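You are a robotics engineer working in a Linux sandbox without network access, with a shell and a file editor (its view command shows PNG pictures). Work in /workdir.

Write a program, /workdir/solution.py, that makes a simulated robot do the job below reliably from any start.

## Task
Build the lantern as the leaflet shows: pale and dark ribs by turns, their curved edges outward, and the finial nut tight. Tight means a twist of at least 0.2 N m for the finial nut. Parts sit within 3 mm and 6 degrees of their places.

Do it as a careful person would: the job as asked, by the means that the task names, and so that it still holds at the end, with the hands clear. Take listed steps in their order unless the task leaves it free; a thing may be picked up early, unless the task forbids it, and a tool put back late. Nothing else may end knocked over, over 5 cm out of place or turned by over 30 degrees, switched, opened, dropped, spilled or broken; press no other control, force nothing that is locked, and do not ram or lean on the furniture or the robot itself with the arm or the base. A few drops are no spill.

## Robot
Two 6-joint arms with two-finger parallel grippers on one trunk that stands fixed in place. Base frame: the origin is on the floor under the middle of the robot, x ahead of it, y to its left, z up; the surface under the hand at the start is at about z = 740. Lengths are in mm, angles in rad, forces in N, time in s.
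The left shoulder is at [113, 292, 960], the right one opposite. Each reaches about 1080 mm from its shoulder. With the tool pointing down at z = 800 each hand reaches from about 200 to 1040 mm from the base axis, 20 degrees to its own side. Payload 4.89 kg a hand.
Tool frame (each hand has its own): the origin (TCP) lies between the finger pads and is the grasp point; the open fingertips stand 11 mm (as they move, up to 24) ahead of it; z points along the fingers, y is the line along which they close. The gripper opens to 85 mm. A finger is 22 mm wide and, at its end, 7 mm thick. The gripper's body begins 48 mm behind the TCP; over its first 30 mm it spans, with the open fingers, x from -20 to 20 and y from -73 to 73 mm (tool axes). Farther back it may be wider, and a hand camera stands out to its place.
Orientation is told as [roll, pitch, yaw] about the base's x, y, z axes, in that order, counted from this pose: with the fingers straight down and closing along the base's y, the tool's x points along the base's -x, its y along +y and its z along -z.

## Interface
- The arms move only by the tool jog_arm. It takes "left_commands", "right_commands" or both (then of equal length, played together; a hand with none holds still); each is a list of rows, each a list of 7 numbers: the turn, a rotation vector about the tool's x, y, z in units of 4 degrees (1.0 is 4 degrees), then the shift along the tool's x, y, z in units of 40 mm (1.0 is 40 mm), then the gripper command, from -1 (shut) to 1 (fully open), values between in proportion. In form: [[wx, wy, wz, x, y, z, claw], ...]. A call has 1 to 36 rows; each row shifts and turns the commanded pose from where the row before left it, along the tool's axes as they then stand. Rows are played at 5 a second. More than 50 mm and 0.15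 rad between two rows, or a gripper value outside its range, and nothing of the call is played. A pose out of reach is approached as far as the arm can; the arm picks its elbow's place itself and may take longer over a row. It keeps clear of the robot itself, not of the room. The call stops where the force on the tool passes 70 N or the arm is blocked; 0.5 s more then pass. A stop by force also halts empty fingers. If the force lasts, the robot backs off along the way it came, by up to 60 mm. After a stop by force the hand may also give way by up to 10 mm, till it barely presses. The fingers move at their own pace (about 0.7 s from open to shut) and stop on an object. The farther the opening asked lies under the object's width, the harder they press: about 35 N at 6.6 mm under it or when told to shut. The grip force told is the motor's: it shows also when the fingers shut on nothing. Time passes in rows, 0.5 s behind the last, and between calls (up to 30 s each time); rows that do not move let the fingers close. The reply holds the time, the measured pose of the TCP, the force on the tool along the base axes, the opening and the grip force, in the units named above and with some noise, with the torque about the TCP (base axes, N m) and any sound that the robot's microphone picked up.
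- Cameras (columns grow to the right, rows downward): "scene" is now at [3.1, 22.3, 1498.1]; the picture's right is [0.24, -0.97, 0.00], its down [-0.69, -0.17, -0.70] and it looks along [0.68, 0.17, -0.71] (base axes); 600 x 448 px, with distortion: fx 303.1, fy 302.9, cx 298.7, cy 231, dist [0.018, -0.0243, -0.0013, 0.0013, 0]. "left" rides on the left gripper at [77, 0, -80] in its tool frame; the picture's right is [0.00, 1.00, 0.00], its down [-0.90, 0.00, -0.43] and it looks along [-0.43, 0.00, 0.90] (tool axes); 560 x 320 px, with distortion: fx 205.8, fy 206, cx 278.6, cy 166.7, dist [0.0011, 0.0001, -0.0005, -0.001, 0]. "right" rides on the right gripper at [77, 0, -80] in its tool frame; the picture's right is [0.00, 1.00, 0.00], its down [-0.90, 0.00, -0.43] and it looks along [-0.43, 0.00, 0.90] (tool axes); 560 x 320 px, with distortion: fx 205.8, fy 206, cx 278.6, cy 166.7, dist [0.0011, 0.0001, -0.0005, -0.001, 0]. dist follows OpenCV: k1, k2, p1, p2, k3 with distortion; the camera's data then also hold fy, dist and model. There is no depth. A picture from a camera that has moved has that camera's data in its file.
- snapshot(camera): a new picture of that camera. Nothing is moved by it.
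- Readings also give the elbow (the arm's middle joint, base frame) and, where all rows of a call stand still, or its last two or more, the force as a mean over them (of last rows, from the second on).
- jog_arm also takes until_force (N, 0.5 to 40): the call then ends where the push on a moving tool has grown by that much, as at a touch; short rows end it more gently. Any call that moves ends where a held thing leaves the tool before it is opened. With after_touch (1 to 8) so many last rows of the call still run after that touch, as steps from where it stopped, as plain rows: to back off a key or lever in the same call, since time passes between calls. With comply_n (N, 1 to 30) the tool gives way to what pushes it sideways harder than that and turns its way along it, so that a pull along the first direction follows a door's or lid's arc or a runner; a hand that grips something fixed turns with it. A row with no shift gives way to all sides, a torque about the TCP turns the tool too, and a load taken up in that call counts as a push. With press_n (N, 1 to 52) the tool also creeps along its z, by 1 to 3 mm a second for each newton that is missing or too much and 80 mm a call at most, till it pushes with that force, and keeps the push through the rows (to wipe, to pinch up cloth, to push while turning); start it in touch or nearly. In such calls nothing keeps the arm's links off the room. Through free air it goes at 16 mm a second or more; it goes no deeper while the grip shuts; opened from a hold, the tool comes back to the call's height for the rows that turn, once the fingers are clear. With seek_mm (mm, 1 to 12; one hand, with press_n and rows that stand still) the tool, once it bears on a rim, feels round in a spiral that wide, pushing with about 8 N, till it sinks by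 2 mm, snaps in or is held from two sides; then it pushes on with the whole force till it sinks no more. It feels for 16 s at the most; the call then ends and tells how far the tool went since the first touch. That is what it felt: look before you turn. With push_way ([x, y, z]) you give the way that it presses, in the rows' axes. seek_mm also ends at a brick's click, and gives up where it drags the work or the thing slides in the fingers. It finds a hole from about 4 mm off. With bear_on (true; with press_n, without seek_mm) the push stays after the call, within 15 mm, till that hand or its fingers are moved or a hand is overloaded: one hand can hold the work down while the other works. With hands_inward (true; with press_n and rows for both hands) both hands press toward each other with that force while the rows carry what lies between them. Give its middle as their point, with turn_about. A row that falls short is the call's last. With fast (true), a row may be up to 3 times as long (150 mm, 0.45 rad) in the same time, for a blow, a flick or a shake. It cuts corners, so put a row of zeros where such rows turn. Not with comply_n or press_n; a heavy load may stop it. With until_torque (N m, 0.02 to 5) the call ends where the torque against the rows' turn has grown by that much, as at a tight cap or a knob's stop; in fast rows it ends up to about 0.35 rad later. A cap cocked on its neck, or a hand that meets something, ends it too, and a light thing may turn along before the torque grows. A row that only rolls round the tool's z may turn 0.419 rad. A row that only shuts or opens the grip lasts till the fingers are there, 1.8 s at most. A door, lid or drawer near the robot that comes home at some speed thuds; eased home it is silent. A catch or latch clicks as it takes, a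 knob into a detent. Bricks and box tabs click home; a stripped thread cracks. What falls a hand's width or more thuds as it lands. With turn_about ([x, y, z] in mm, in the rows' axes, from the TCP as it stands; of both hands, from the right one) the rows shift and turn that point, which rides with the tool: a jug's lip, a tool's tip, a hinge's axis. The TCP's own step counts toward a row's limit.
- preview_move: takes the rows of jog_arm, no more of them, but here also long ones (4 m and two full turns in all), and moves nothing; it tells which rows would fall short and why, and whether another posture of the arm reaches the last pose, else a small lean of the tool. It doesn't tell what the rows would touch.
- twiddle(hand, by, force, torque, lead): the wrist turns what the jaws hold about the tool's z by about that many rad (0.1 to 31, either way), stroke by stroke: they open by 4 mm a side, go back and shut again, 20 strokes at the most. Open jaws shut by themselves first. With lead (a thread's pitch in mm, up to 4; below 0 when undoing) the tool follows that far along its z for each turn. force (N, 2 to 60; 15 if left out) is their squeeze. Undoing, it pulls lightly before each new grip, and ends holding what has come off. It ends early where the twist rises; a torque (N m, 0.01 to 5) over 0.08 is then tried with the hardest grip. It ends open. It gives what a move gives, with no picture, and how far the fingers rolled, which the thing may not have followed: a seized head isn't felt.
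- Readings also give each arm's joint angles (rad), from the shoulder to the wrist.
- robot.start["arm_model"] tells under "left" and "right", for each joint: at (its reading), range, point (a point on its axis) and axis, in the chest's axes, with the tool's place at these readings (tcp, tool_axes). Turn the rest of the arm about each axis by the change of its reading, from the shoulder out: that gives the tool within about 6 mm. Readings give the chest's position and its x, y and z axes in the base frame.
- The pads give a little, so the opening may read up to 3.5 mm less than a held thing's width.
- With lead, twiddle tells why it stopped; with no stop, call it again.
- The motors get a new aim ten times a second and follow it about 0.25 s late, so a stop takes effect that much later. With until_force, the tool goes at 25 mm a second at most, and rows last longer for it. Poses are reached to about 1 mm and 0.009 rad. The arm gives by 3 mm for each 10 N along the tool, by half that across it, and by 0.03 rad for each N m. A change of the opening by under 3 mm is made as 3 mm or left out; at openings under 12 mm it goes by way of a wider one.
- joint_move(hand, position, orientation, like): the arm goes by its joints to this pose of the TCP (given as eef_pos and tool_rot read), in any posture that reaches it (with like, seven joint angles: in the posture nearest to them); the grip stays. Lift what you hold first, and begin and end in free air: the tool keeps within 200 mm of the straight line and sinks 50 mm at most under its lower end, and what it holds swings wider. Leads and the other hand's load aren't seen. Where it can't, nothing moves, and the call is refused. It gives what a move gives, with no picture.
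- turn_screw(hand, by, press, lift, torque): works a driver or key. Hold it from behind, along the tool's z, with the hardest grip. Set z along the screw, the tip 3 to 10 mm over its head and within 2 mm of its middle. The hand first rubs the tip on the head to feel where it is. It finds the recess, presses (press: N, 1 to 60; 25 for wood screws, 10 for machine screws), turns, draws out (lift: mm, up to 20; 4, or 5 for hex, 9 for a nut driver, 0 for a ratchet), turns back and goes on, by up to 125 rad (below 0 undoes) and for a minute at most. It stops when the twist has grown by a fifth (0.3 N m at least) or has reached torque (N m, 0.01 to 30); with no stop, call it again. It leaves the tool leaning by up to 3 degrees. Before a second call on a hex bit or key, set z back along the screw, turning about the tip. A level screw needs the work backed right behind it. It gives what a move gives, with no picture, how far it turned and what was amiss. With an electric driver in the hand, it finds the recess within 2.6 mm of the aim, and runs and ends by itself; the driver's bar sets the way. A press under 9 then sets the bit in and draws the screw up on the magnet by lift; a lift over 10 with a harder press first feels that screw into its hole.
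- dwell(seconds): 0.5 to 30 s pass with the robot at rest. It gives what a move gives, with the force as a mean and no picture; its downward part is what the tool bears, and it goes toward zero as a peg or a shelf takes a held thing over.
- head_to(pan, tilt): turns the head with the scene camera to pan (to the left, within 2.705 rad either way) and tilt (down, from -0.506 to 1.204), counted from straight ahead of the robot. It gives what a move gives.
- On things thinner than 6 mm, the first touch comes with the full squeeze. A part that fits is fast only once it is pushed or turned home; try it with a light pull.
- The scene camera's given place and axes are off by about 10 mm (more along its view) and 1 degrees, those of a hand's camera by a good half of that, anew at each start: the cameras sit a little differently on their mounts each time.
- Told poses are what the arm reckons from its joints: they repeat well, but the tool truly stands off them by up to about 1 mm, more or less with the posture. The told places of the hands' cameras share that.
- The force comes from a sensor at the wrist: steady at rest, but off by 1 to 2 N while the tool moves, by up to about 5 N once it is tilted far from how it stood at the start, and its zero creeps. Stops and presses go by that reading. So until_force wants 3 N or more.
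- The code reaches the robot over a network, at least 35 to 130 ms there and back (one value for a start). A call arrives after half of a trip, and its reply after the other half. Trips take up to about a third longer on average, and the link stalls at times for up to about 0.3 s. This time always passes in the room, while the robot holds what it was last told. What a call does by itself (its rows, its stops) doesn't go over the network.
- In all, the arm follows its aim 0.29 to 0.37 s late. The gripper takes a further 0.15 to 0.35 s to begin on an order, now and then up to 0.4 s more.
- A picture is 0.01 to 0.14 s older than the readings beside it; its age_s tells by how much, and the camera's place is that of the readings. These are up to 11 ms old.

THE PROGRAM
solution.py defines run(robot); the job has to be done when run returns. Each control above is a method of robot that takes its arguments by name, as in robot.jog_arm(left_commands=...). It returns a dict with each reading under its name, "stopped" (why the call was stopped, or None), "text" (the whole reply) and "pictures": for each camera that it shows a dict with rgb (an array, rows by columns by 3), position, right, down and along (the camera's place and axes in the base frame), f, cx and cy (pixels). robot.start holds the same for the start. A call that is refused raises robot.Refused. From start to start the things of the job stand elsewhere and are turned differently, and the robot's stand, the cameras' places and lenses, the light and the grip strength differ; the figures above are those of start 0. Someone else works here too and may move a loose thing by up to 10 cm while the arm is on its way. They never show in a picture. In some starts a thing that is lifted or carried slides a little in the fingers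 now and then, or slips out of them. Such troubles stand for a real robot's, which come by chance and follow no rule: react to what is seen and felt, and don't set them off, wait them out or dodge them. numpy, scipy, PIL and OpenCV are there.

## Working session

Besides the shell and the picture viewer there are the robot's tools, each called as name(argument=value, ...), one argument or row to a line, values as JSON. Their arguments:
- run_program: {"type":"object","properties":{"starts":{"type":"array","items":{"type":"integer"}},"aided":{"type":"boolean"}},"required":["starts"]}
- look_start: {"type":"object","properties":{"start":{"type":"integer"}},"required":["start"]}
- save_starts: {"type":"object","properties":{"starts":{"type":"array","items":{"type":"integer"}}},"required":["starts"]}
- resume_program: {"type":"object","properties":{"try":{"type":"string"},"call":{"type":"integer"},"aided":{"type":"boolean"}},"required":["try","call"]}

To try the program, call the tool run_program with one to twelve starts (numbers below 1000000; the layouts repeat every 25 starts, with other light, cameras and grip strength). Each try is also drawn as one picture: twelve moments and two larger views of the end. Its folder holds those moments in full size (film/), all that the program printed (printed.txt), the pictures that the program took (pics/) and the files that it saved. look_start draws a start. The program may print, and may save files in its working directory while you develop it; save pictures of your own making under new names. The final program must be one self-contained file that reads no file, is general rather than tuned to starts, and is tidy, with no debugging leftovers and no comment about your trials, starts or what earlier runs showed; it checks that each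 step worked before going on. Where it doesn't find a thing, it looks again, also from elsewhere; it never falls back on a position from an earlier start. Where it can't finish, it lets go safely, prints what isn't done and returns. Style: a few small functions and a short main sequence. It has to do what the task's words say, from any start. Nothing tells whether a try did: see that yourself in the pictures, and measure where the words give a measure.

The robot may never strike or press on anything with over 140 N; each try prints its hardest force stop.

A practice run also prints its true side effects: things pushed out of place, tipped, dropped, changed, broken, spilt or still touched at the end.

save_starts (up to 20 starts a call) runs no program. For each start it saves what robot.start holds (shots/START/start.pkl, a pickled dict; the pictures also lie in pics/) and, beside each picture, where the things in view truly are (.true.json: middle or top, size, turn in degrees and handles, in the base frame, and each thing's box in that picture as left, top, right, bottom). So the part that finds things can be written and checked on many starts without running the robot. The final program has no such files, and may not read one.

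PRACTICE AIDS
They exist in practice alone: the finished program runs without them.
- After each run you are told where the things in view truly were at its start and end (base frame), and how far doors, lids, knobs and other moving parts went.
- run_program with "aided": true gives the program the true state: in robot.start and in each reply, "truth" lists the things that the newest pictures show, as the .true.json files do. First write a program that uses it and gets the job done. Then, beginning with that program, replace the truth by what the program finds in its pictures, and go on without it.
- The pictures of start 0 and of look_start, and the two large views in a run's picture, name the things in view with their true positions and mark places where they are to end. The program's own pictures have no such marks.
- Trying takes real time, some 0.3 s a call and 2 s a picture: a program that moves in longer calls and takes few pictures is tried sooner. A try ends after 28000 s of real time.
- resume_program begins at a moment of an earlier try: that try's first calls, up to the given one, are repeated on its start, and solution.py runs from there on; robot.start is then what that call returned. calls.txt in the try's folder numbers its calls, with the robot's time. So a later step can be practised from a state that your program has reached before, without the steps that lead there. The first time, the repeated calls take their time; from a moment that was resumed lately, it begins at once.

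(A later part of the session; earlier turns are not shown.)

View /workdir/v/a.png

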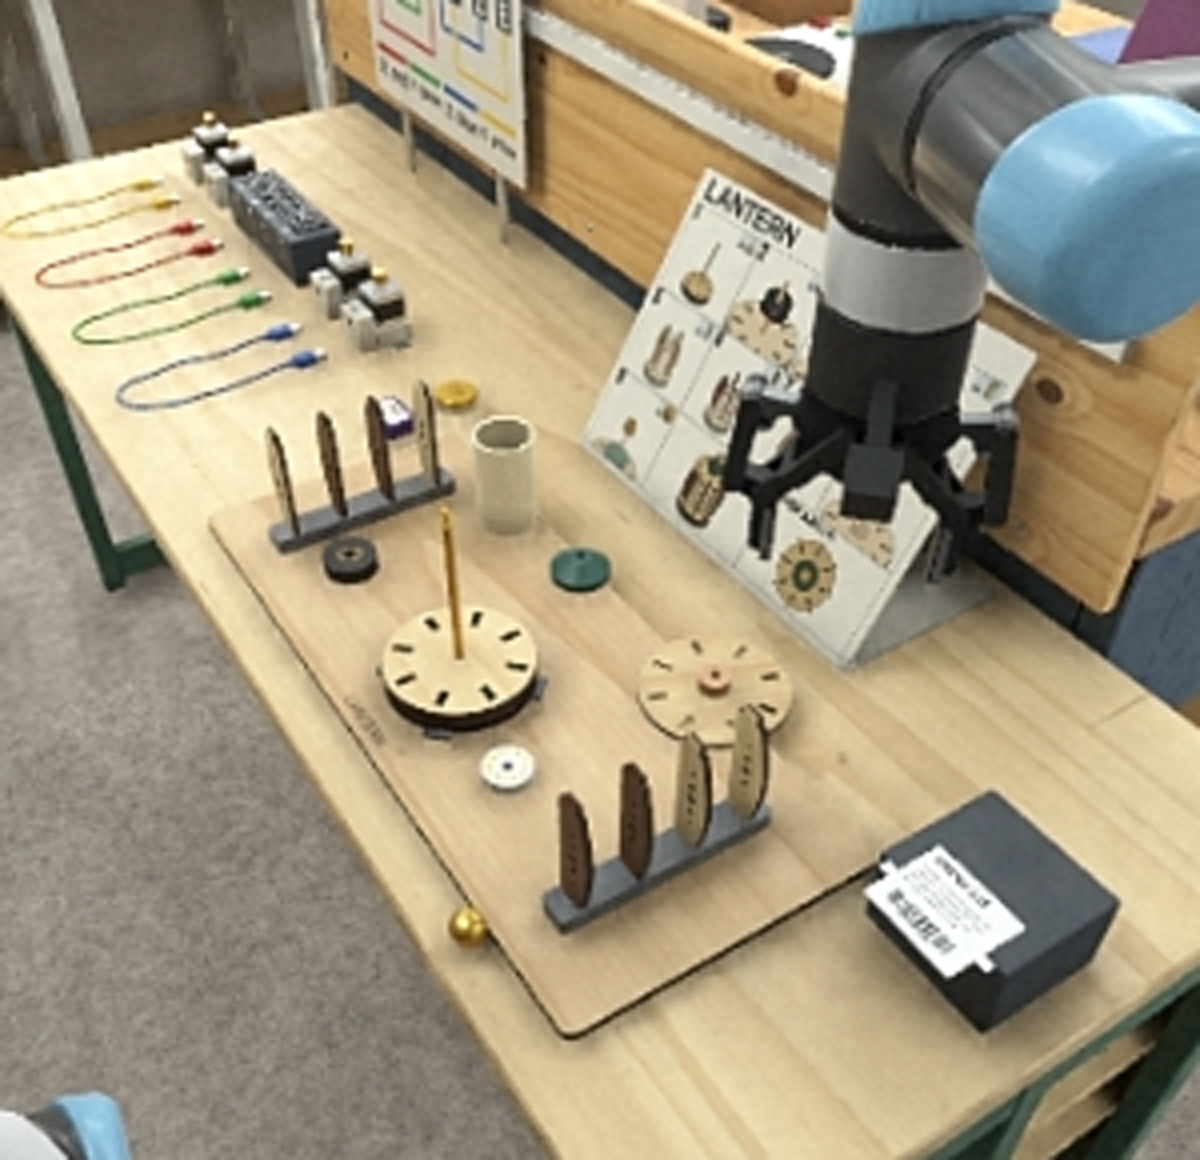

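View /workdir/v/b.png

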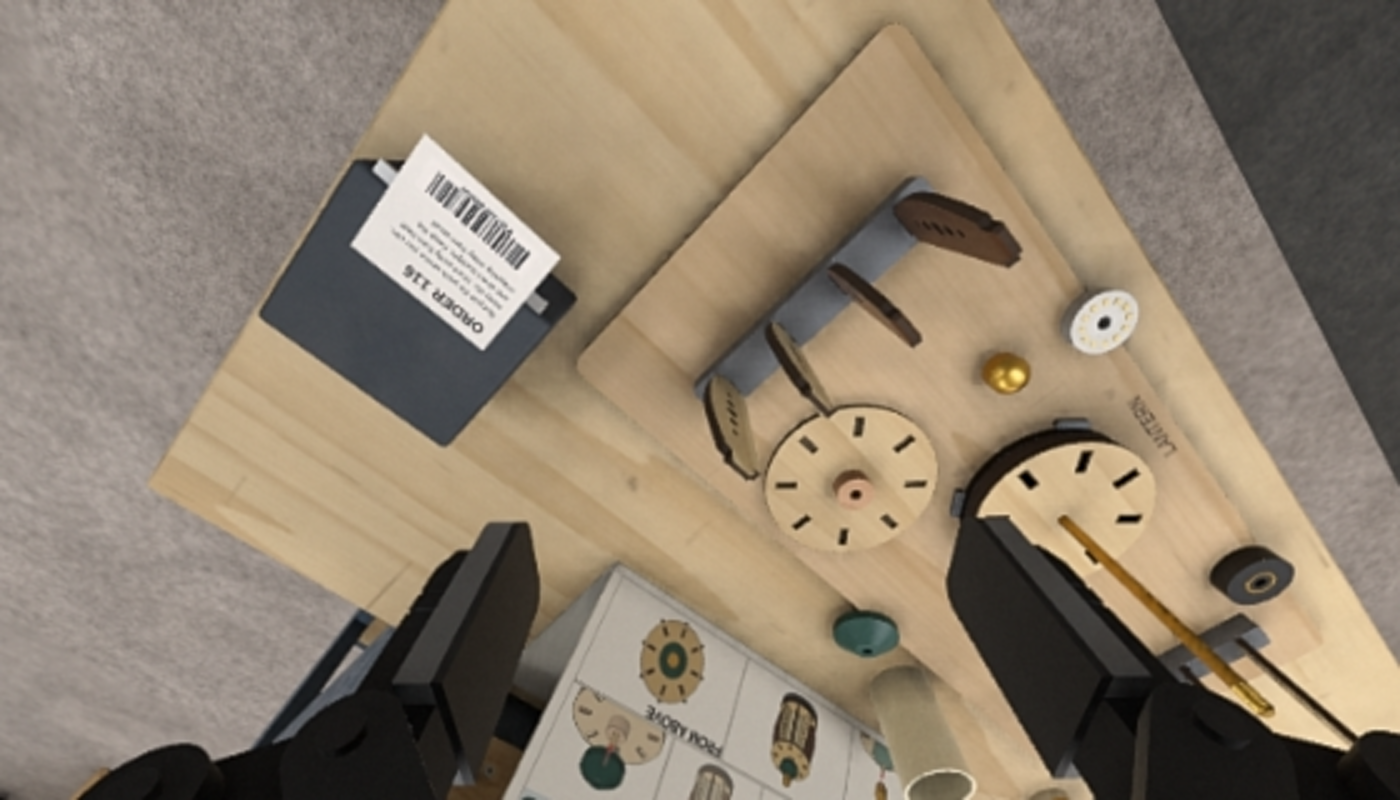

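View /workdir/v/c.png

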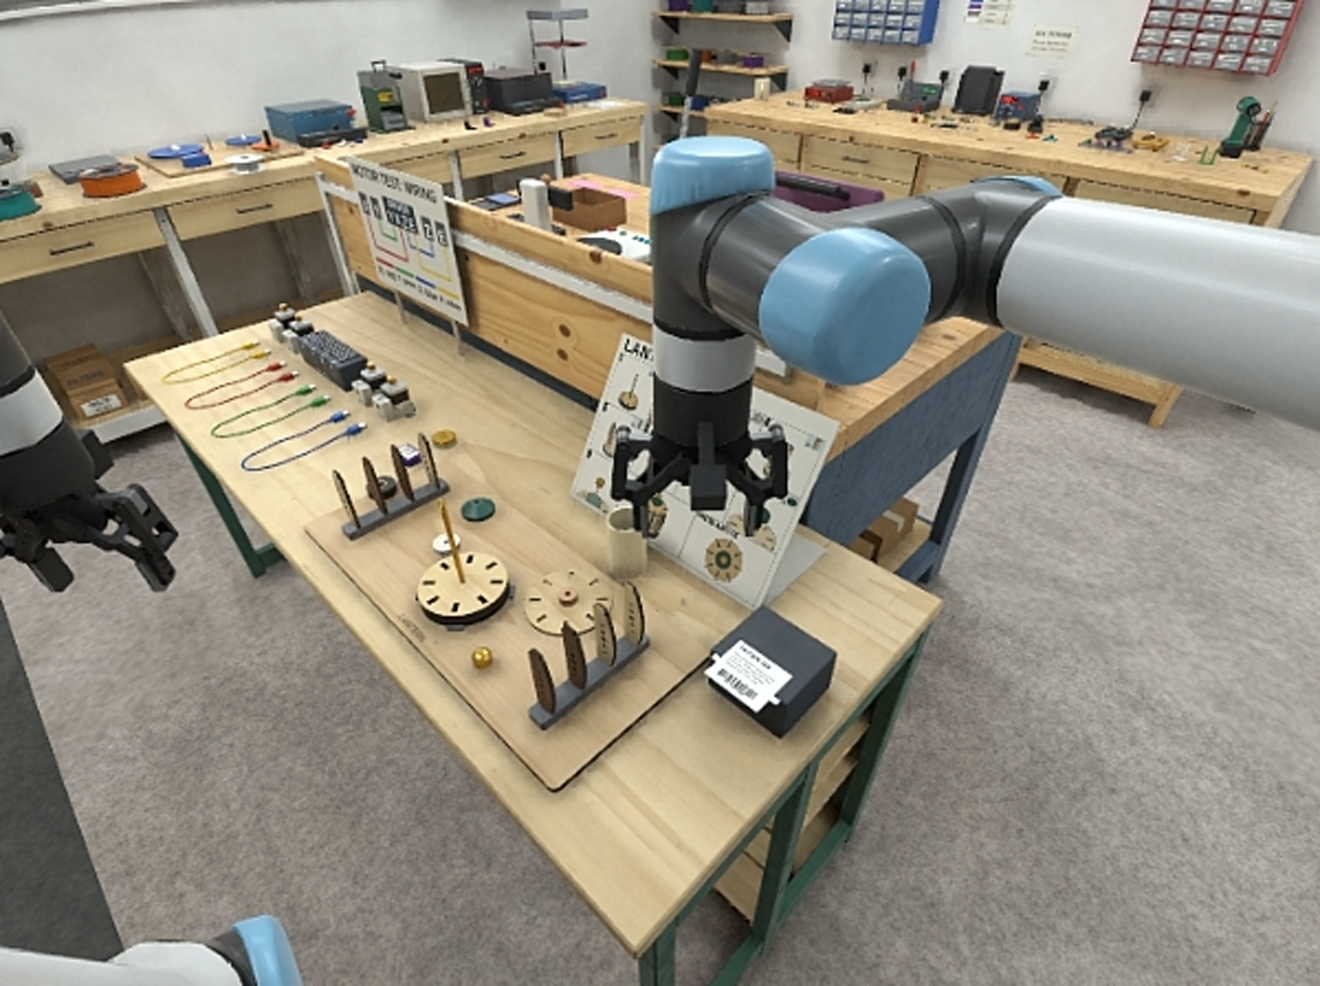

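```bash
cd /workdir; cat > dev/lib.py <<'E'
import numpy as np, cv2, json, pickle
from scipy.spatial.transform import Rotation as Rot
R0=np.diag([-1.,1,-1])
def rot_of(rpy): return Rot.from_euler('xyz',rpy).as_matrix()@R0
def rpy_of(R): return Rot.from_matrix(R@R0).as_euler('xyz')
class Cam:
    def __init__(s,p):
        s.p=np.array(p['position'],float); s.R=np.array([p['right'],p['down'],p['along']],float)
        s.K=np.array([[p['f'],0,p['cx']],[0,p.get('fy',p['f']),p['cy']],[0,0,1.]]); s.d=np.array(p['dist'],float); s.rgb=p.get('rgb')
    def proj(s,P):
        P=np.atleast_2d(np.array(P,float)); Q=(P-s.p)@s.R.T
        return cv2.projectPoints(Q,np.zeros(3),np.zeros(3),s.K,s.d)[0][:,0]
    def ray(s,uv):
        n=cv2.undistortPoints(np.array(uv,float).reshape(-1,1,2),s.K,s.d)[:,0]
        d=np.c_[n,np.ones(len(n))]@s.R
        return d/np.linalg.norm(d,axis=1,keepdims=True)
    def plane(s,uv,z):
        d=s.ray(uv); return s.p+d*((z-s.p[2])/d[:,2])[:,None]
def load(path):
    p=json.load(open(path+'.json')); p['rgb']=cv2.imread(path+'.png')[:,:,::-1].copy(); return Cam(p)
E
python3 -c "
import sys; sys.path.insert(0,'dev')
from lib import *
c=load('shots/1/pics/000_scene')
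f=lambda x,y:(150+x/4,60+y/4)
print(c.plane([f(583,440),f(850,665),f(210,520),f(570,1035)],740))
for z in (900,950,1000,1050): print(c.plane([f(707,170),f(1035,350)],z))
"

```

```text
[[1082.2197307   286.19583443  740.        ]
 [ 806.1122507   -16.90637077  740.        ]
 [ 867.06807317  608.2868438   740.        ]
 [ 409.79813234  133.08417154  740.        ]]
[[1396.97594621  218.28598712  900.        ]
 [1084.00389404 -134.9030095   900.        ]]
[[1280.4200049   201.77938175  950.        ]
 [ 993.6205612  -121.87382322  950.        ]]
[[1163.86406359  185.27277637 1000.        ]
 [ 903.23722837 -108.84463695 1000.        ]]
[[1047.30812228  168.76617099 1050.        ]
 [ 812.85389553  -95.81545067 1050.        ]]
```

```bash
cd /workdir; cat > dev/mot.py <<'E'
class Arm:
    def __init__(s,robot,hand):
        s.robot=robot; s.hand=hand; s.last=robot.start; s.grip=1.0
    def pose(s):
        return np.array(s.last[s.hand+'_eef_pos'],float), rot_of(s.last[s.hand+'_tool_rot'])
    def rows(s,p0,Ra,p1,Rb,step=40,ang=0.12):
        w=Rot.from_matrix(Ra.T@Rb).as_rotvec(); d=np.array(p1,float)-p0
        n=max(1,int(np.ceil(max(np.linalg.norm(d)/step,np.linalg.norm(w)/ang))))
        out=[];R=Ra
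        for i in range(n):
            out.append([*map(float,w/n/np.radians(4)),*map(float,R.T@d/n/40),s.grip]); R=R@Rot.from_rotvec(w/n).as_matrix()
        return out
    def jog(s,rows,**k):
        for i in range(0,len(rows),36):
            s.last=s.robot.jog_arm(**{s.hand+'_commands':rows[i:i+36]},**k)
            if s.last['stopped']: print('STOP',s.last['stopped']); break
        return s.last
    def go(s,p,R=None,step=40,**k):
        p0,Ra=s.pose()
        if R is None: R=Ra
        s.jog(s.rows(p0,Ra,p,R,step),**k)
        q,Q=s.pose()
        print(s.hand,'go',np.round(p,1),'err',np.round(q-p,1),np.round(Rot.from_matrix(Q@R.T).as_rotvec(),3),'t',s.last['t'])
    def snap(s):
        return s.robot.snapshot(camera=s.hand)
def tool(yaw,lean=0):
    return Rot.from_euler('z',np.radians(yaw)).as_matrix()@Rot.from_euler('y',-np.radians(lean)).as_matrix()@R0
E
cat > dev/e1.py <<'E'
def run(robot):
    L=Arm(robot,'left'); Rr=Arm(robot,'right')
    Rr.go([450,-300,1100],tool(0))
    print(Rr.last['text']); print(Rr.last['pictures'].keys())
    robot.snapshot(camera='scene')
    L.last=Rr.last
    L.go([650,400,1100],tool(-45))
    C=np.array([985,85,870.]); n=np.array([-.632,.632,.447]); u=np.array([.707,.707,0]); v=np.cross(u,n)
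    v=v*np.sign(v[2])
    R=tool(-45,38)
    def at(P): return P-R@np.array([77,0,-80.])
    L.go(at(C+n*330+v*40),R); L.snap()
    for a,b in [(0,40),(120,80),(0,80),(-120,80),(-120,20),(0,20),(110,20)]:
        L.go(at(C+n*180+u*a+v*b),R); r=L.snap()
    print(r['text'])
E
cat dev/lib.py dev/mot.py dev/e1.py > solution.py
```

```text
(no output)
```

run_program(
  starts=[1],
)

```text
start 1: the program ran to its end; ended at 18 s after 19 calls; force stops 0; side effects: none; picture: runs/004_start1/film.png
truly, at the start (base frame, mm): battery puck middle [850.0, 434.0, 758.0], turned 33.0 degrees; lamp ring middle [631.0, 222.0, 756.0], turned 99.0 degrees; tube shade middle [957.0, 310.0, 799.0], turned 108.0 degrees; pale rib middle [879.0, 505.0, 813.0], turned 45.0 degrees; dark rib middle [549.0, 104.0, 813.0], turned -135.0 degrees; pale rib middle [584.0, 68.0, 813.0], turned -135.0 degrees; dark rib middle [915.0, 469.0, 813.0], turned 45.0 degrees; pale rib middle [985.0, 398.0, 813.0], turned 45.0 degrees; dark rib middle [514.0, 139.0, 813.0], turned -135.0 degrees; pale rib middle [620.0, 33.0, 813.0], turned -135.0 degrees; dark rib middle [950.0, 434.0, 813.0], turned 45.0 degrees; slotted crown middle [760.0, 76.0, 760.0], turned 116.0 degrees; lantern roof middle [889.0, 221.0, 761.0], turned -95.0 degrees; finial nut middle [483.0, 212.0, 754.0], turned -33.0 degrees; address label middle [525.0, -108.0, 815.0], turned -135.0 degrees; label feeder middle [559.0, -142.0, 777.0], turned -135.0 degrees
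truly, at the end (base frame, mm): battery puck middle [850.0, 434.0, 758.0], turned 33.0 degrees; lamp ring middle [631.0, 222.0, 756.0], turned 99.0 degrees; tube shade middle [957.0, 310.0, 799.0], turned 108.0 degrees; pale rib middle [879.0, 505.0, 813.0], turned 45.0 degrees; dark rib middle [549.0, 104.0, 813.0], turned -135.0 degrees; pale rib middle [584.0, 68.0, 813.0], turned -135.0 degrees; dark rib middle [915.0, 469.0, 813.0], turned 45.0 degrees; pale rib middle [985.0, 398.0, 813.0], turned 45.0 degrees; dark rib middle [514.0, 139.0, 813.0], turned -135.0 degrees; pale rib middle [620.0, 33.0, 813.0], turned -135.0 degrees; dark rib middle [950.0, 434.0, 813.0], turned 45.0 degrees; slotted crown middle [760.0, 76.0, 760.0], turned 116.0 degrees; lantern roof middle [889.0, 221.0, 761.0], turned -95.0 degrees; finial nut middle [483.0, 212.0, 754.0], turned -33.0 degrees; lantern leaflet middle [1030.0, 54.0, 873.0], turned -134.0 degrees; badge tin middle [1160.0, 424.0, 748.0], turned -145.0 degrees
right go [ 450 -300 1100] err [0.  0.5 0.7] [0.004 0.    0.   ] t 2.3
t: 2.3
left_eef_pos: [430.7, 515.2, 1096.9]
left_tool_rot: [-0.004, 0.0, 0.002]
left_contact_force: [0.1, -0.3, -0.3]
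left_moment: [0.04, 0.01, 0.0]
left_finger_gap: 85.0
left_finger_force: 0.0
left_joint angles: [-0.611, -0.316, 0.0, 1.951, 1.632, 1.567, -0.609]
left_elbow: [-44.0, 338.0, 1363.8]
right_eef_pos: [450.0, -299.5, 1100.7]
right_tool_rot: [0.004, 0.0, 0.0]
right_contact_force: [0.0, 0.2, 0.0]
right_moment: [-0.06, 0.03, -0.02]
right_finger_gap: 85.0
right_finger_force: 0.0
right_joint angles: [-0.037, -0.251, 0.0, 1.897, 1.646, 1.567, -0.037]
right_elbow: [-45.0, -409.2, 1371.9]
right joints allow a turn about the tool's z of: [2.967, -2.967]
chest position: [-0.1, 0.1, 959.8]
chest axes: [[1.0, -0.0001, 0.0], [0.0001, 1.0, 0.0], [0.0, 0.0, 1.0]]
head pan, tilt: [0.23, 0.791]
dict_keys([])
left go [ 650  400 1100] err [ 1.  -1.  -0.4] [0.    0.    0.001] t 4.6
left go [ 866.8  203.2 1037.6] err [-1.   0.1 -0.4] [ 0.003  0.001 -0.   ] t 7.1
left go [961.6 108.4 970.6] err [-0.3 -0.2  1. ] [-0.001  0.001 -0.003] t 8.7
left go [1059.1  180.6 1006.3] err [-10.3  -5.1  -4.5] [-0.003 -0.003  0.005] t 10.4
left go [ 974.3   95.7 1006.3] err [-0.1  0.6  0.2] [-0.004 -0.006 -0.002] t 11.9
left go [ 889.4   10.9 1006.3] err [-0.2 -0.8  0.5] [ 0.003  0.001 -0.   ] t 13.5
left go [870.5  29.9 952.7] err [-0.1  0.2  0.5] [ 0.002  0.002 -0.002] t 14.7
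left go [955.3 114.7 952.7] err [ 0.1  0.4 -0.5] [ 0.     0.005 -0.004] t 16.1
left go [1033.1  192.5  952.7] err [-1.1  0.6  0.2] [-0.003 -0.007  0.006] t 17.7
taken
```

```bash
cd /workdir; ls runs/004_start1 runs/004_start1/pics; cat runs/004_start1/calls.txt; cat > dev/mont.py <<'E'
import sys,cv2,numpy as np
# mont.py out cols scale rot180 files...
out,cols,s,rot=sys.argv[1],int(sys.argv[2]),float(sys.argv[3]),int(sys.argv[4])
ims=[]
for f in sys.argv[5:]:
    im=cv2.imread(f)
    if rot: im=im[::-1,::-1].copy()
    im=cv2.resize(im,None,fx=s,fy=s,interpolation=cv2.INTER_CUBIC if s>1 else cv2.INTER_AREA)
    cv2.putText(im,f.split('/')[-1][:-4],(4,14),0,0.5,(0,255,255),1); ims.append(im)
h=max(i.shape[0] for i in ims); w=max(i.shape[1] for i in ims)
rows=-(-len(ims)//cols); M=np.zeros((rows*h,cols*w,3),np.uint8)
for k,i in enumerate(ims): M[k//cols*h:k//cols*h+i.shape[0],k%cols*w:k%cols*w+i.shape[1]]=i
cv2.imwrite(out,M)
E
cd runs/004_start1/pics; python3 ../../../dev/mont.py ../../../v/a.png 2 1.6 1 $(ls *left.png | tail -8)
```

```text
runs/004_start1:
calls.txt
film
film.png
pics
printed.txt
solution.py

runs/004_start1/pics:
000_left.json
000_left.png
000_right.json
000_right.png
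000_scene.json
000_scene.png
002_scene.json
002_scene.png
005_left.json
005_left.png
008_left.json
008_left.png
010_left.json
010_left.png
012_left.json
012_left.png
014_left.json
014_left.png
017_left.json
017_left.png
019_left.json
019_left.png
021_left.json
021_left.png
1 2.3 s jog_arm
2 2.4 s snapshot
3 4.6 s jog_arm
4 7.1 s jog_arm
5 7.2 s snapshot
6 8.7 s jog_arm
7 8.8 s snapshot
8 10.4 s jog_arm
9 10.5 s snapshot
10 11.9 s jog_arm
11 12.0 s snapshot
12 13.5 s jog_arm
13 13.6 s snapshot
14 14.7 s jog_arm
15 14.8 s snapshot
16 16.1 s jog_arm
17 16.2 s snapshot
18 17.7 s jog_arm
19 17.7 s snapshot
```

View /workdir/v/a.png

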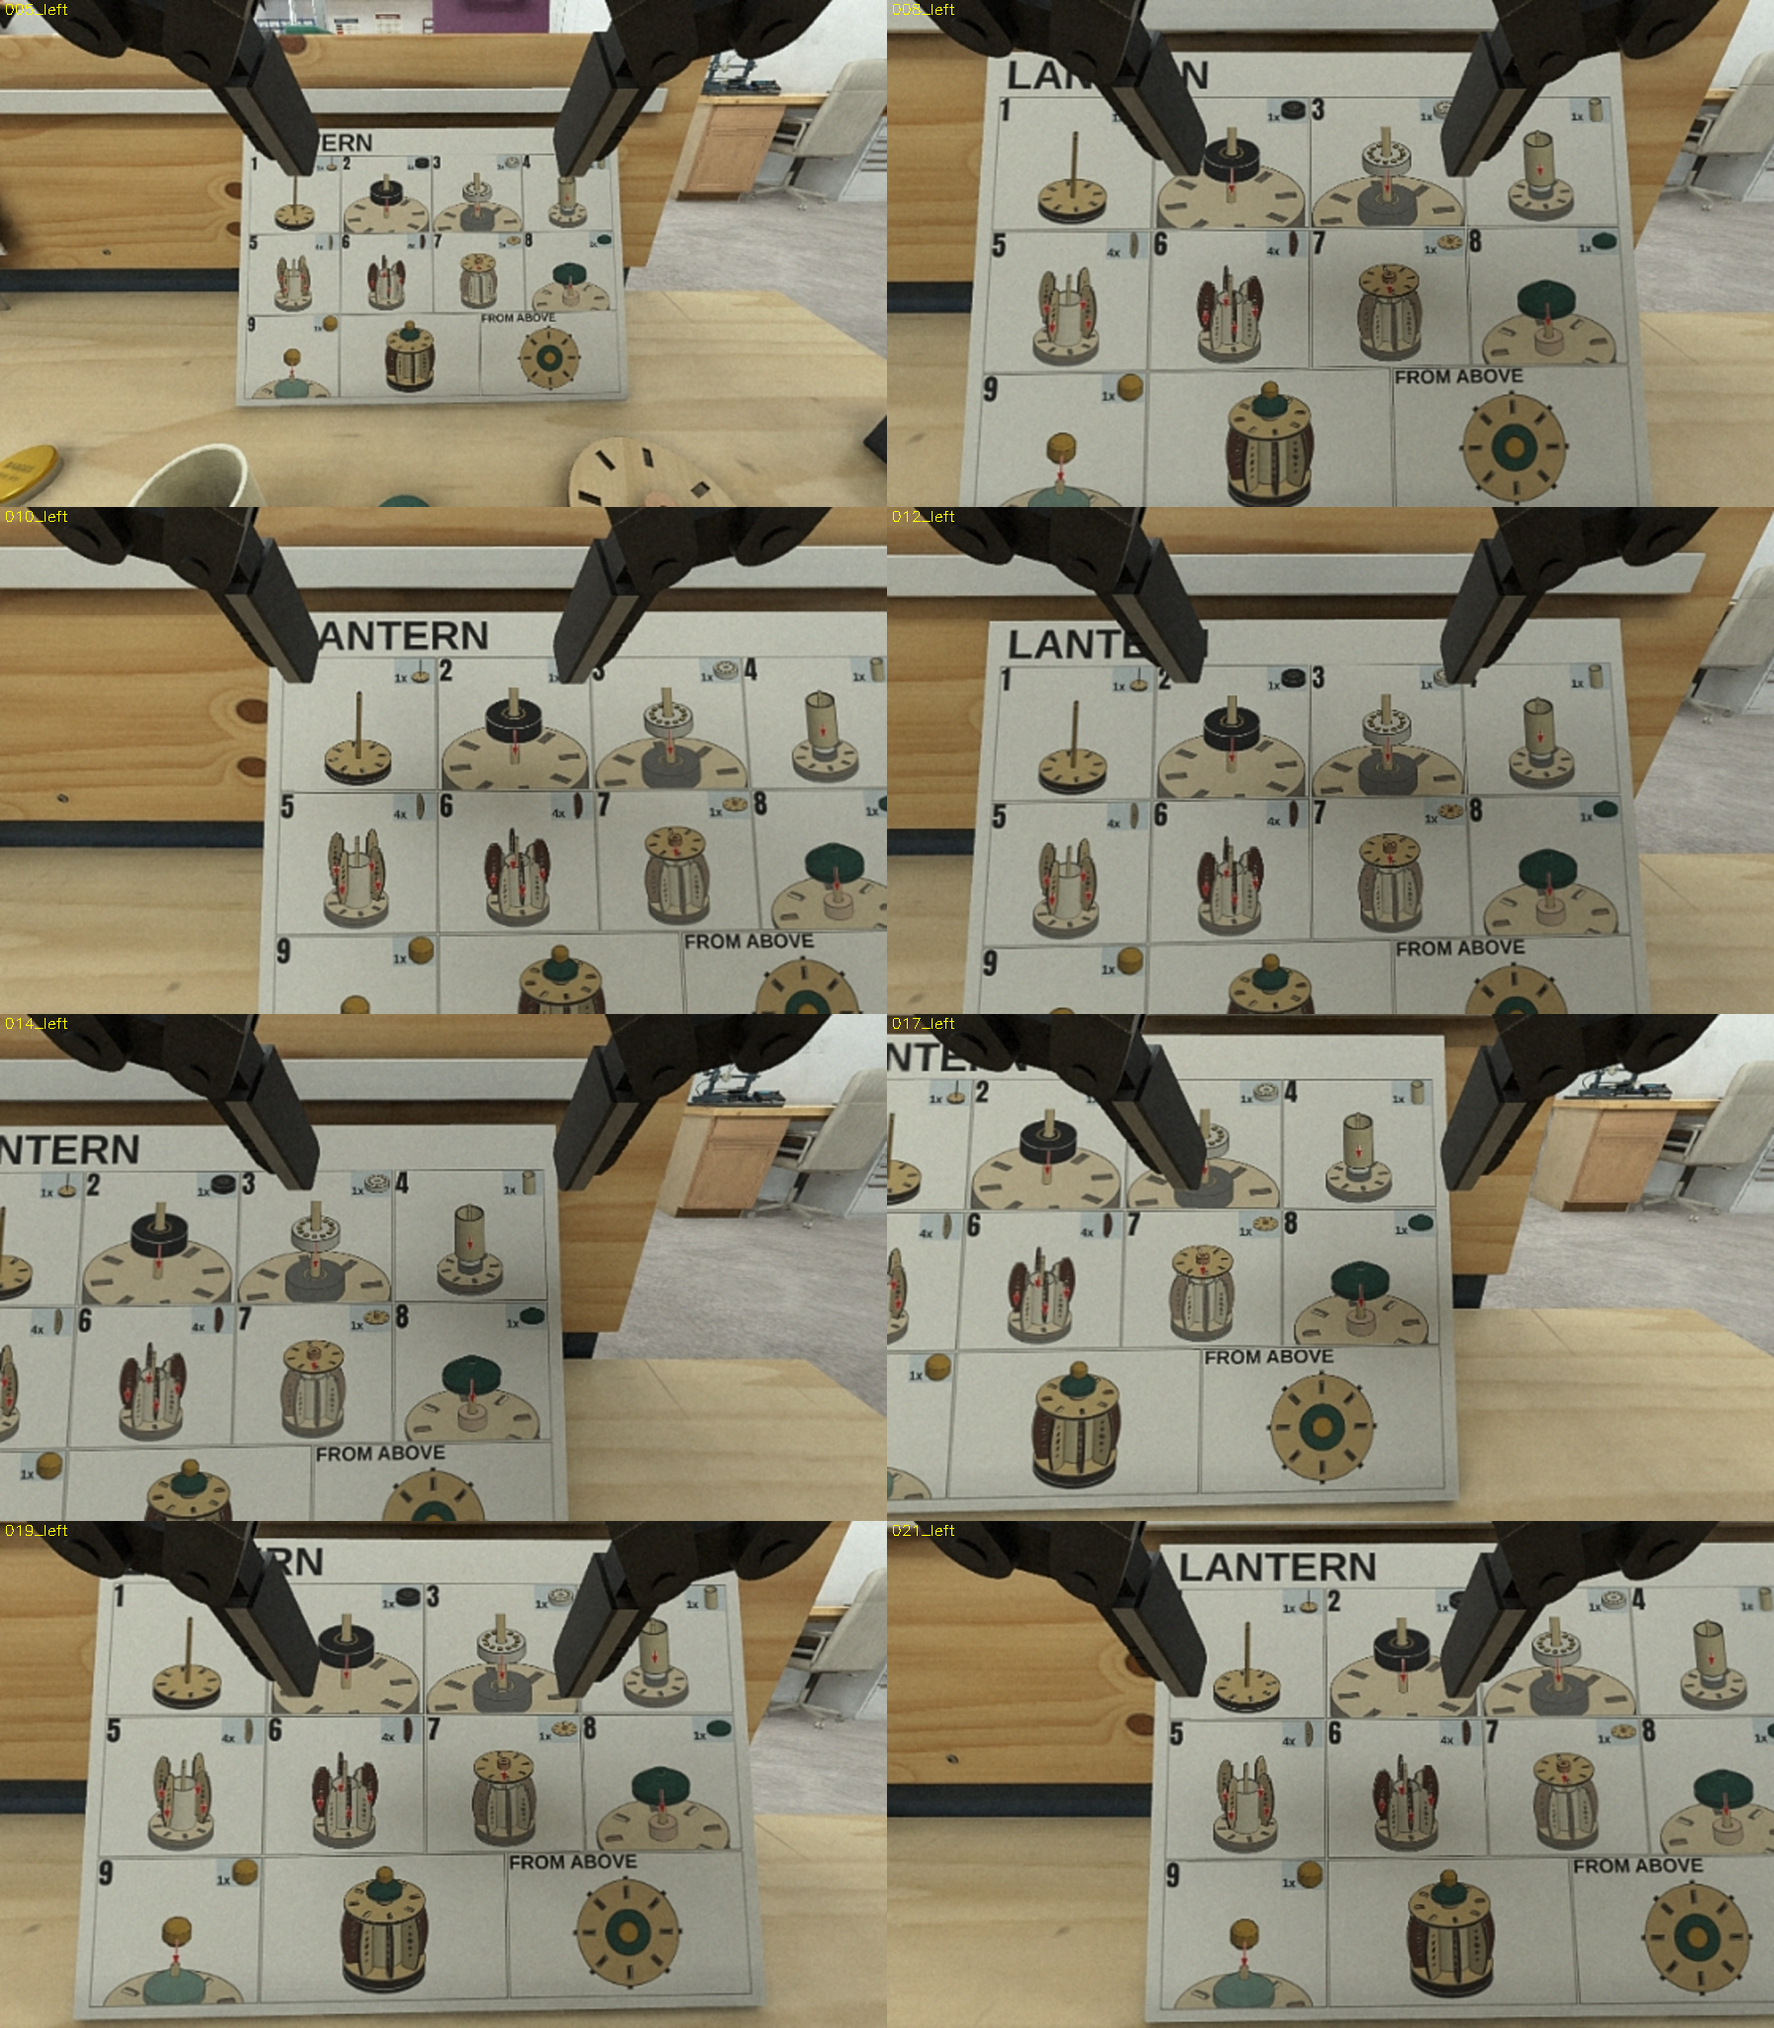

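View /workdir/runs/004_start1/film.png

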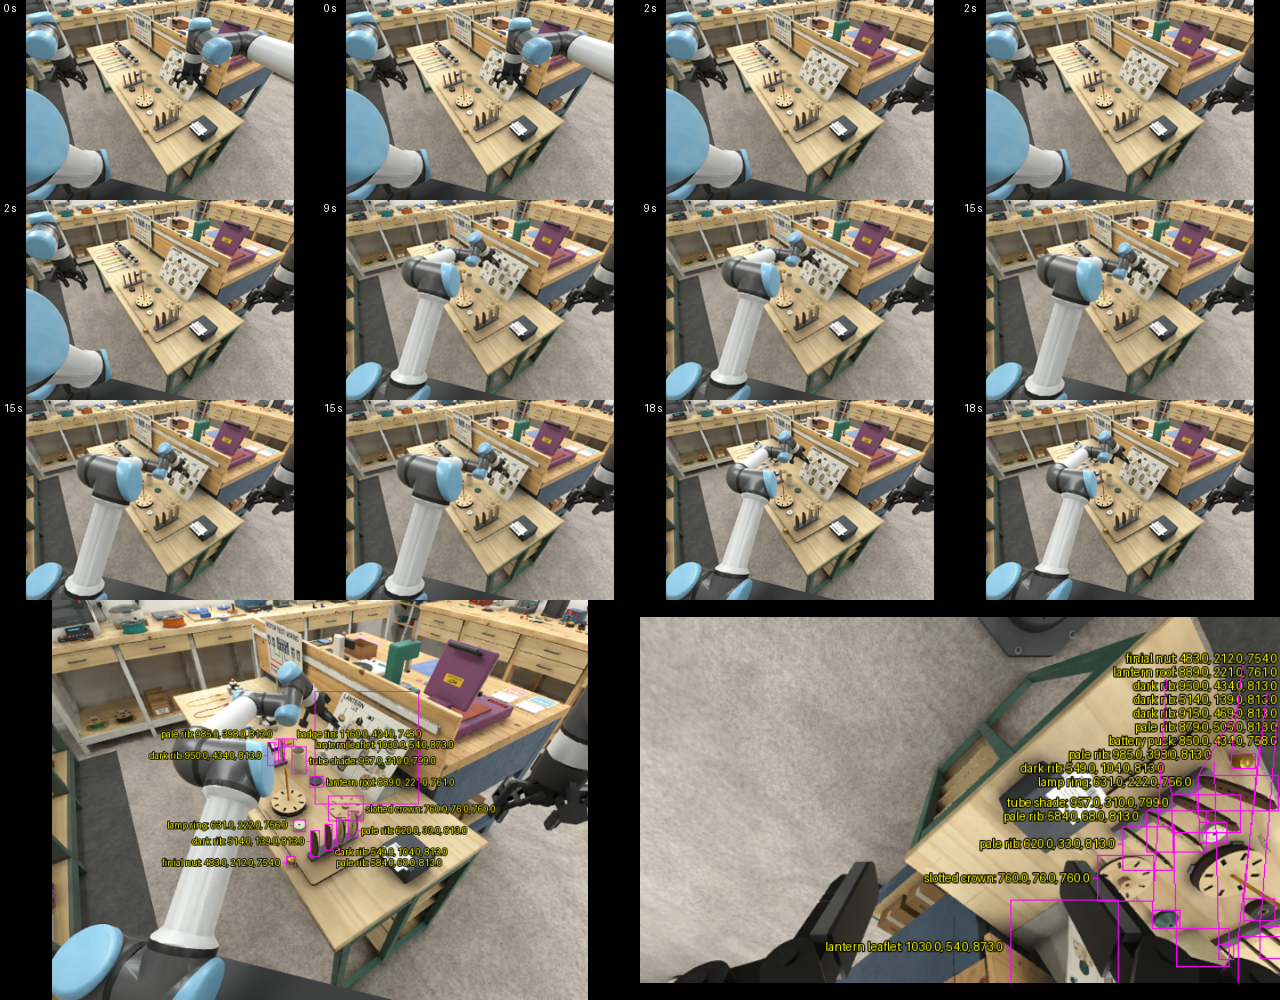

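```bash
cd /workdir; python3 -c "
import cv2
im=cv2.imread('runs/004_start1/pics/019_left.png')[::-1,::-1][20:320,40:490]
cv2.imwrite('v/a.png',cv2.resize(im,None,fx=3.4,fy=3.4,interpolation=cv2.INTER_LANCZOS4))"
cat > dev/e2.py <<'E'
def run(robot):
    L=Arm(robot,'left'); Rr=Arm(robot,'right')
    Rr.go([400,-400,1100],tool(0))
    print(json.dumps(robot.start.get('truth'))[:600])
    L.last=Rr.last
    def view(P,yaw,lean,dist,back=0):
        R=tool(yaw,lean); al=R@np.array([-.43,0,.903]); dn=R@np.array([-.903,0,-.43])
        p=np.array(P)-al*dist+dn*back-R@np.array([77,0,-80.])
        q=L.pose()[0]
        L.go([q[0],q[1],max(q[2],1000)]); L.go([p[0],p[1],max(p[2],1000)],R); L.go(p,R); r=L.snap()
        return r
    F=[728,290,770]
    view(F,-45,-25,330)
    r=view(F,-45,0,250,40)
    print([t for t in r.get('truth',{}).get('things',[])] if isinstance(r.get('truth'),dict) else r.get('truth'))
    view([728,290,850],-45,35,200,20)
    view([728,290,915],-45,50,135,10)
    view([728,290,760],45,0,200,80)
    view([879,505,813],-45,35,170,10)
    view([879,505,860],-45,45,130,10)
    view([915,469,813],45,0,190,10)
    view([850,434,760],-45,0,150,10)
    view([957,310,800],-45,0,170,10)
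    view([889,221,760],-45,0,140,10)
    view([889,221,760],-45,30,140,30)
    view([760,76,760],-45,0,150,10)
    view([760,76,760],-45,30,150,10)
    view([631,222,756],-45,0,140,10)
    view([483,212,756],-45,0,140,10)
    view([483,212,756],-45,40,130,10)
    view([514,139,813],-45,35,170,10)
E
cat dev/lib.py dev/mot.py dev/e2.py > solution.py
```

```text
(no output)
```

View /workdir/v/a.png

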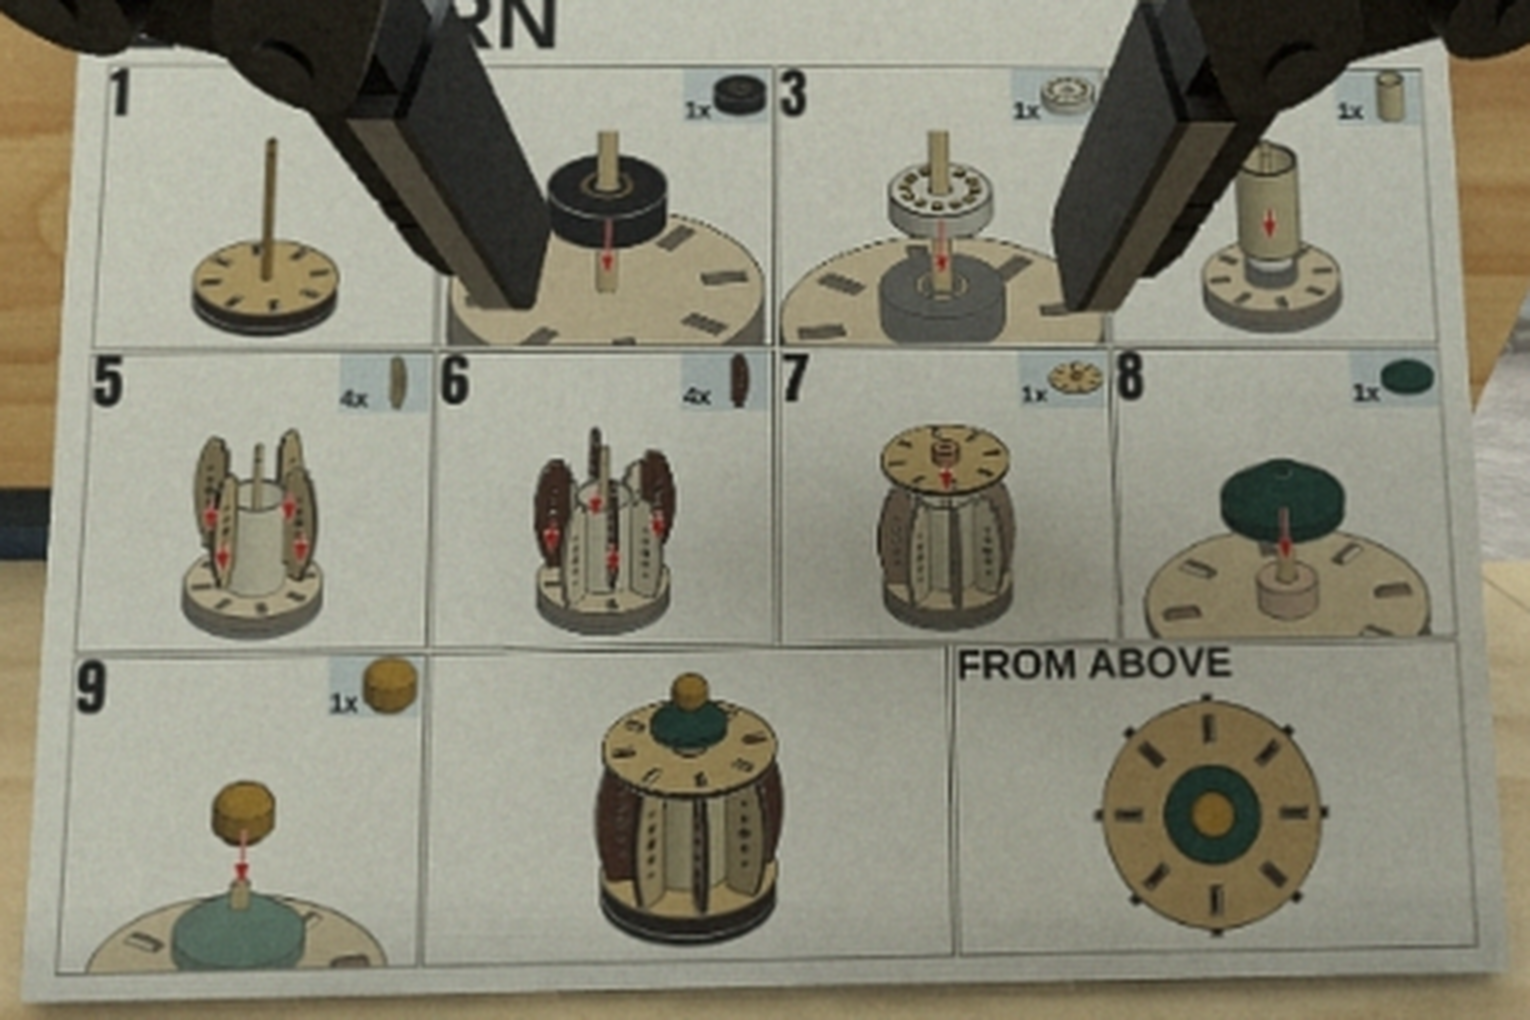

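run_program(
  starts=[1],
  aided=true,
)

```text
start 1: the program ran to its end; ended at 96 s after 73 calls; force stops 0; side effects: none; picture: runs/005_start1/film.png
truly, at the start (base frame, mm): battery puck middle [850.0, 434.0, 758.0], turned 33.0 degrees; lamp ring middle [631.0, 222.0, 756.0], turned 99.0 degrees; tube shade middle [957.0, 310.0, 799.0], turned 108.0 degrees; pale rib middle [879.0, 505.0, 813.0], turned 45.0 degrees; dark rib middle [549.0, 104.0, 813.0], turned -135.0 degrees; pale rib middle [584.0, 68.0, 813.0], turned -135.0 degrees; dark rib middle [915.0, 469.0, 813.0], turned 45.0 degrees; pale rib middle [985.0, 398.0, 813.0], turned 45.0 degrees; dark rib middle [514.0, 139.0, 813.0], turned -135.0 degrees; pale rib middle [620.0, 33.0, 813.0], turned -135.0 degrees; dark rib middle [950.0, 434.0, 813.0], turned 45.0 degrees; slotted crown middle [760.0, 76.0, 760.0], turned 116.0 degrees; lantern roof middle [889.0, 221.0, 761.0], turned -95.0 degrees; finial nut middle [483.0, 212.0, 754.0], turned -33.0 degrees; address label middle [525.0, -108.0, 815.0], turned -135.0 degrees; label feeder middle [559.0, -142.0, 777.0], turned -135.0 degrees
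truly, at the end (base frame, mm): battery puck middle [850.0, 434.0, 758.0], turned 33.0 degrees; lamp ring middle [631.0, 222.0, 756.0], turned 99.0 degrees; tube shade middle [957.0, 310.0, 799.0], turned 108.0 degrees; pale rib middle [879.0, 505.0, 813.0], turned 45.0 degrees; dark rib middle [549.0, 104.0, 813.0], turned -135.0 degrees; pale rib middle [584.0, 68.0, 813.0], turned -135.0 degrees; dark rib middle [915.0, 469.0, 813.0], turned 45.0 degrees; pale rib middle [985.0, 398.0, 813.0], turned 45.0 degrees; dark rib middle [514.0, 139.0, 813.0], turned -135.0 degrees; pale rib middle [620.0, 33.0, 813.0], turned -135.0 degrees; dark rib middle [950.0, 434.0, 813.0], turned 45.0 degrees; slotted crown middle [760.0, 76.0, 760.0], turned 116.0 degrees; lantern roof middle [889.0, 221.0, 761.0], turned -95.0 degrees; finial nut middle [483.0, 212.0, 754.0], turned -33.0 degrees; address label middle [525.0, -108.0, 815.0], turned -135.0 degrees; lantern foot middle [728.0, 290.0, 840.0], turned -135.0 degrees
918.1 472.1 908.9] err [ 0.2 -0.1  0. ] [-0.003  0.003 -0.003] t 43.9
left go [ 918.3  472.  1000. ] err [ 0.1  0.  -0.3] [-0.001 -0.001  0.   ] t 45.3
left go [ 865.2  418.8 1000. ] err [ 0.7 -0.1 -0.3] [ 0.001 -0.004  0.007] t 48.8
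left go [865.2 418.8 819.8] err [ 7.1  2.9 41.1] [ 0.07  -0.092  0.004] t 50.5
left go [ 872.3  421.7 1000. ] err [  5.5   6.7 -42.9] [-0.07   0.093 -0.005] t 52.4
left go [ 966.1  300.9 1000. ] err [-27.   37.6 -12.8] [ 0.001 -0.004  0.   ] t 53.9
left go [966.1 300.9 877.8] err [-2.4  1.1 -0.8] [ 0.003 -0.003  0.   ] t 55.3
left go [ 963.7  302.  1000. ] err [ 1.000e-01  2.000e-01 -1.226e+02] [-0.001 -0.001 -0.   ] t 56.4
left go [ 907.3  202.7 1000. ] err [-0.1  0.4 -0.2] [0.001 0.004 0.   ] t 58.5
left go [907.3 202.7 810.7] err [ 0.4 -0.6  0.6] [-0.006 -0.001 -0.001] t 60.2
left go [ 907.7  202.1 1000. ] err [ 0.2 -0.9  0.3] [ 0.001 -0.001  0.   ] t 62.1
left go [ 894.9  215.1 1000. ] err [ 0.1  0.4 -0.3] [ 0.002 -0.     0.001] t 63.9
left go [894.9 215.1 833.3] err [-0.1 -0.8 -0.3] [-0.005  0.    -0.001] t 65.6
left go [ 894.8  214.3 1000. ] err [-0.5  0.1  0.2] [0.001 0.001 0.   ] t 67.4
left go [ 775.2   60.8 1000. ] err [ 0.4 -0.4 -0.2] [ 0.004 -0.001  0.001] t 69.1
left go [775.2  60.8 819.8] err [ 0.2 -0.7  0.1] [ 0.001 -0.001  0.001] t 70.8
left go [ 775.4   60.1 1000. ] err [-0.1  1.6 -0.3] [0. 0. 0.] t 72.6
left go [ 752.1   83.9 1000. ] err [ 0.5  0.5 -0.2] [-0.004  0.002 -0.001] t 74.3
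left go [752.1  83.9 822.5] err [ 0.  -0.1 -0.3] [-0.005  0.004 -0.002] t 76.0
left go [ 752.1   83.8 1000. ] err [-0.8 -1.2  0.2] [ 0.009 -0.     0.   ] t 77.8
left go [ 649.3  203.7 1000. ] err [ 0.   0.4 -0.1] [-0.005 -0.008  0.   ] t 79.5
left go [649.3 203.7 806.7] err [-0.2 -0.3 -0.2] [-0.001  0.006 -0.001] t 81.2
left go [ 649.1  203.4 1000. ] err [-0.9 -0.1  0.4] [-0.001 -0.002 -0.   ] t 83.0
left go [ 501.3  193.7 1000. ] err [-0.9  0.3 -0.5] [ 0.006 -0.001  0.   ] t 84.6
left go [501.3 193.7 806.7] err [ 0.2 -0.6  0.2] [-0.001  0.006  0.   ] t 86.3
left go [ 501.5  193.1 1000. ] err [-0.9  0.7 -0.1] [ 0.    -0.003 -0.   ] t 88.1
left go [ 480.4  214.6 1000. ] err [0.5 0.3 0.5] [-0.003 -0.003  0.   ] t 90.0
left go [480.4 214.6 807.3] err [-0.7 -0.3 -0.6] [ 0.     0.003 -0.002] t 91.7
left go [ 479.7  214.3 1000. ] err [-0.5  0.1  0.7] [-0.    -0.     0.002] t 93.5
left go [ 489.9  163.1 1000. ] err [-0.  -1.  -0.8] [ 0.003 -0.004 -0.   ] t 94.6
left go [489.9 163.1 884.2] err [-0.3  0.   0.1] [0.002 0.004 0.   ] t 96.0
```

```bash
cd /workdir; head -c 3800 runs/005_start1/printed.txt | cut -c1-700; cd runs/005_start1/pics; ls *left.png | tr '\n' ' '; python3 ../../../dev/mont.py ../../../v/a.png 3 1.1 1 $(ls *left.png | tail -18)
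```

```text
right go [ 400 -400 1100] err [0.  0.3 1.2] [0.004 0.    0.   ] t 2.9
[{"name": "battery puck", "centre": [850.0, 434.0, 758.0], "size": [51.0, 51.0, 17.0], "yaw": 33.0, "tilt": 0, "foot_top_z": [750.0, 767.0]}, {"name": "lamp ring", "centre": [631.0, 222.0, 756.0], "size": [42.0, 42.0, 12.0], "yaw": 99.0, "tilt": 0, "foot_top_z": [750.0, 762.0]}, {"name": "tube shade", "centre": [957.0, 310.0, 799.0], "size": [59.0, 59.0, 98.0], "yaw": 108.0, "tilt": 0, "foot_top_z": [750.0, 848.0]}, {"name": "pale rib", "centre": [879.0, 505.0, 813.0], "size": [35.0, 6.0, 124.0], "yaw": 45.0, "tilt": 0, "foot_top_z": [751.0, 875.0]}, {"name": "dark rib", "centre": [549.0, 104.
left go [ 430.7  515.2 1096.9] err [0.  0.1 0. ] [0. 0. 0.] t 3.8
left go [ 751.6  266.4 1000. ] err [0.  0.6 0.6] [-0.002  0.001  0.003] t 7.6
left go [751.6 266.4 995. ] err [ 0.1 -0.3 -0.9] [-0.002  0.001 -0.006] t 9.5
left go [ 751.7  266.1 1000. ] err [-0.1  0.1 -0.4] [0. 0. 0.] t 10.5
left go [ 732.  286. 1000.] err [-0.6 -0.4  0.7] [ 0.001 -0.004  0.001] t 12.1
left go [732. 286. 933.] err [ 0.   0.5 -0.7] [ 0.001 -0.001  0.001] t 13.2
[{'name': 'battery puck', 'centre': [850.0, 434.0, 758.0], 'size': [51.0, 51.0, 17.0], 'yaw': 33.0, 'tilt': 0, 'foot_top_z': [750.0, 767.0]}, {'name': 'lamp ring', 'centre': [631.0, 222.0, 756.0], 'size': [42.0, 42.0, 12.0], 'yaw': 99.0, 'tilt': 0, 'foot_top_z': [750.0, 762.0]}, {'name': 'tube shade', 'centre': [957.0, 310.0, 799.0], 'size': [59.0, 59.0, 98.0], 'yaw': 108.0, 'tilt': 0, 'foot_top_z': [750.0, 848.0]}, {'name': 'pale rib', 'centre': [879.0, 505.0, 813.0], 'size': [35.0, 6.0, 124.0], 'yaw': 45.0, 'tilt': 0, 'foot_top_z': [751.0, 875.0]}, {'name': 'dark rib', 'centre': [549.0, 104.0, 813.0], 'size': [35.0, 6.0, 124.0], 'yaw': -135.0, 'tilt': 0, 'foot_top_z':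 [751.0, 875.0]}, {'na
left go [ 732.   286.5 1000. ] err [ 0.  -0.2 -0.2] [0. 0. 0.] t 14.5
left go [ 689.  329. 1000.] err [0.2 0.4 1.4] [0.001 0.003 0.002] t 16.4
left go [689.  329.  944.6] err [-0.2 -0.5 -1.1] [ 0.003 -0.002 -0.008] t 17.6
left go [ 688.8  328.5 1000. ] err [0.8 0.3 0.9] [0.001 0.001 0.002] t 18.8
left go [ 715.7  302.3 1000. ] err [0.2 0.4 0.4] [-0.003  0.001  0.002] t 20.1
left go [715.7 302.3 966.1] err [-0.4  0.2 -1.2] [-0.004  0.
000_left.png 006_left.png 011_left.png 015_left.png 020_left.png 025_left.png 030_left.png 035_left.png 040_left.png 045_left.png 050_left.png 055_left.png 060_left.png 065_left.png 070_left.png 075_left.png 080_left.png 085_left.png 089_left.png 
```

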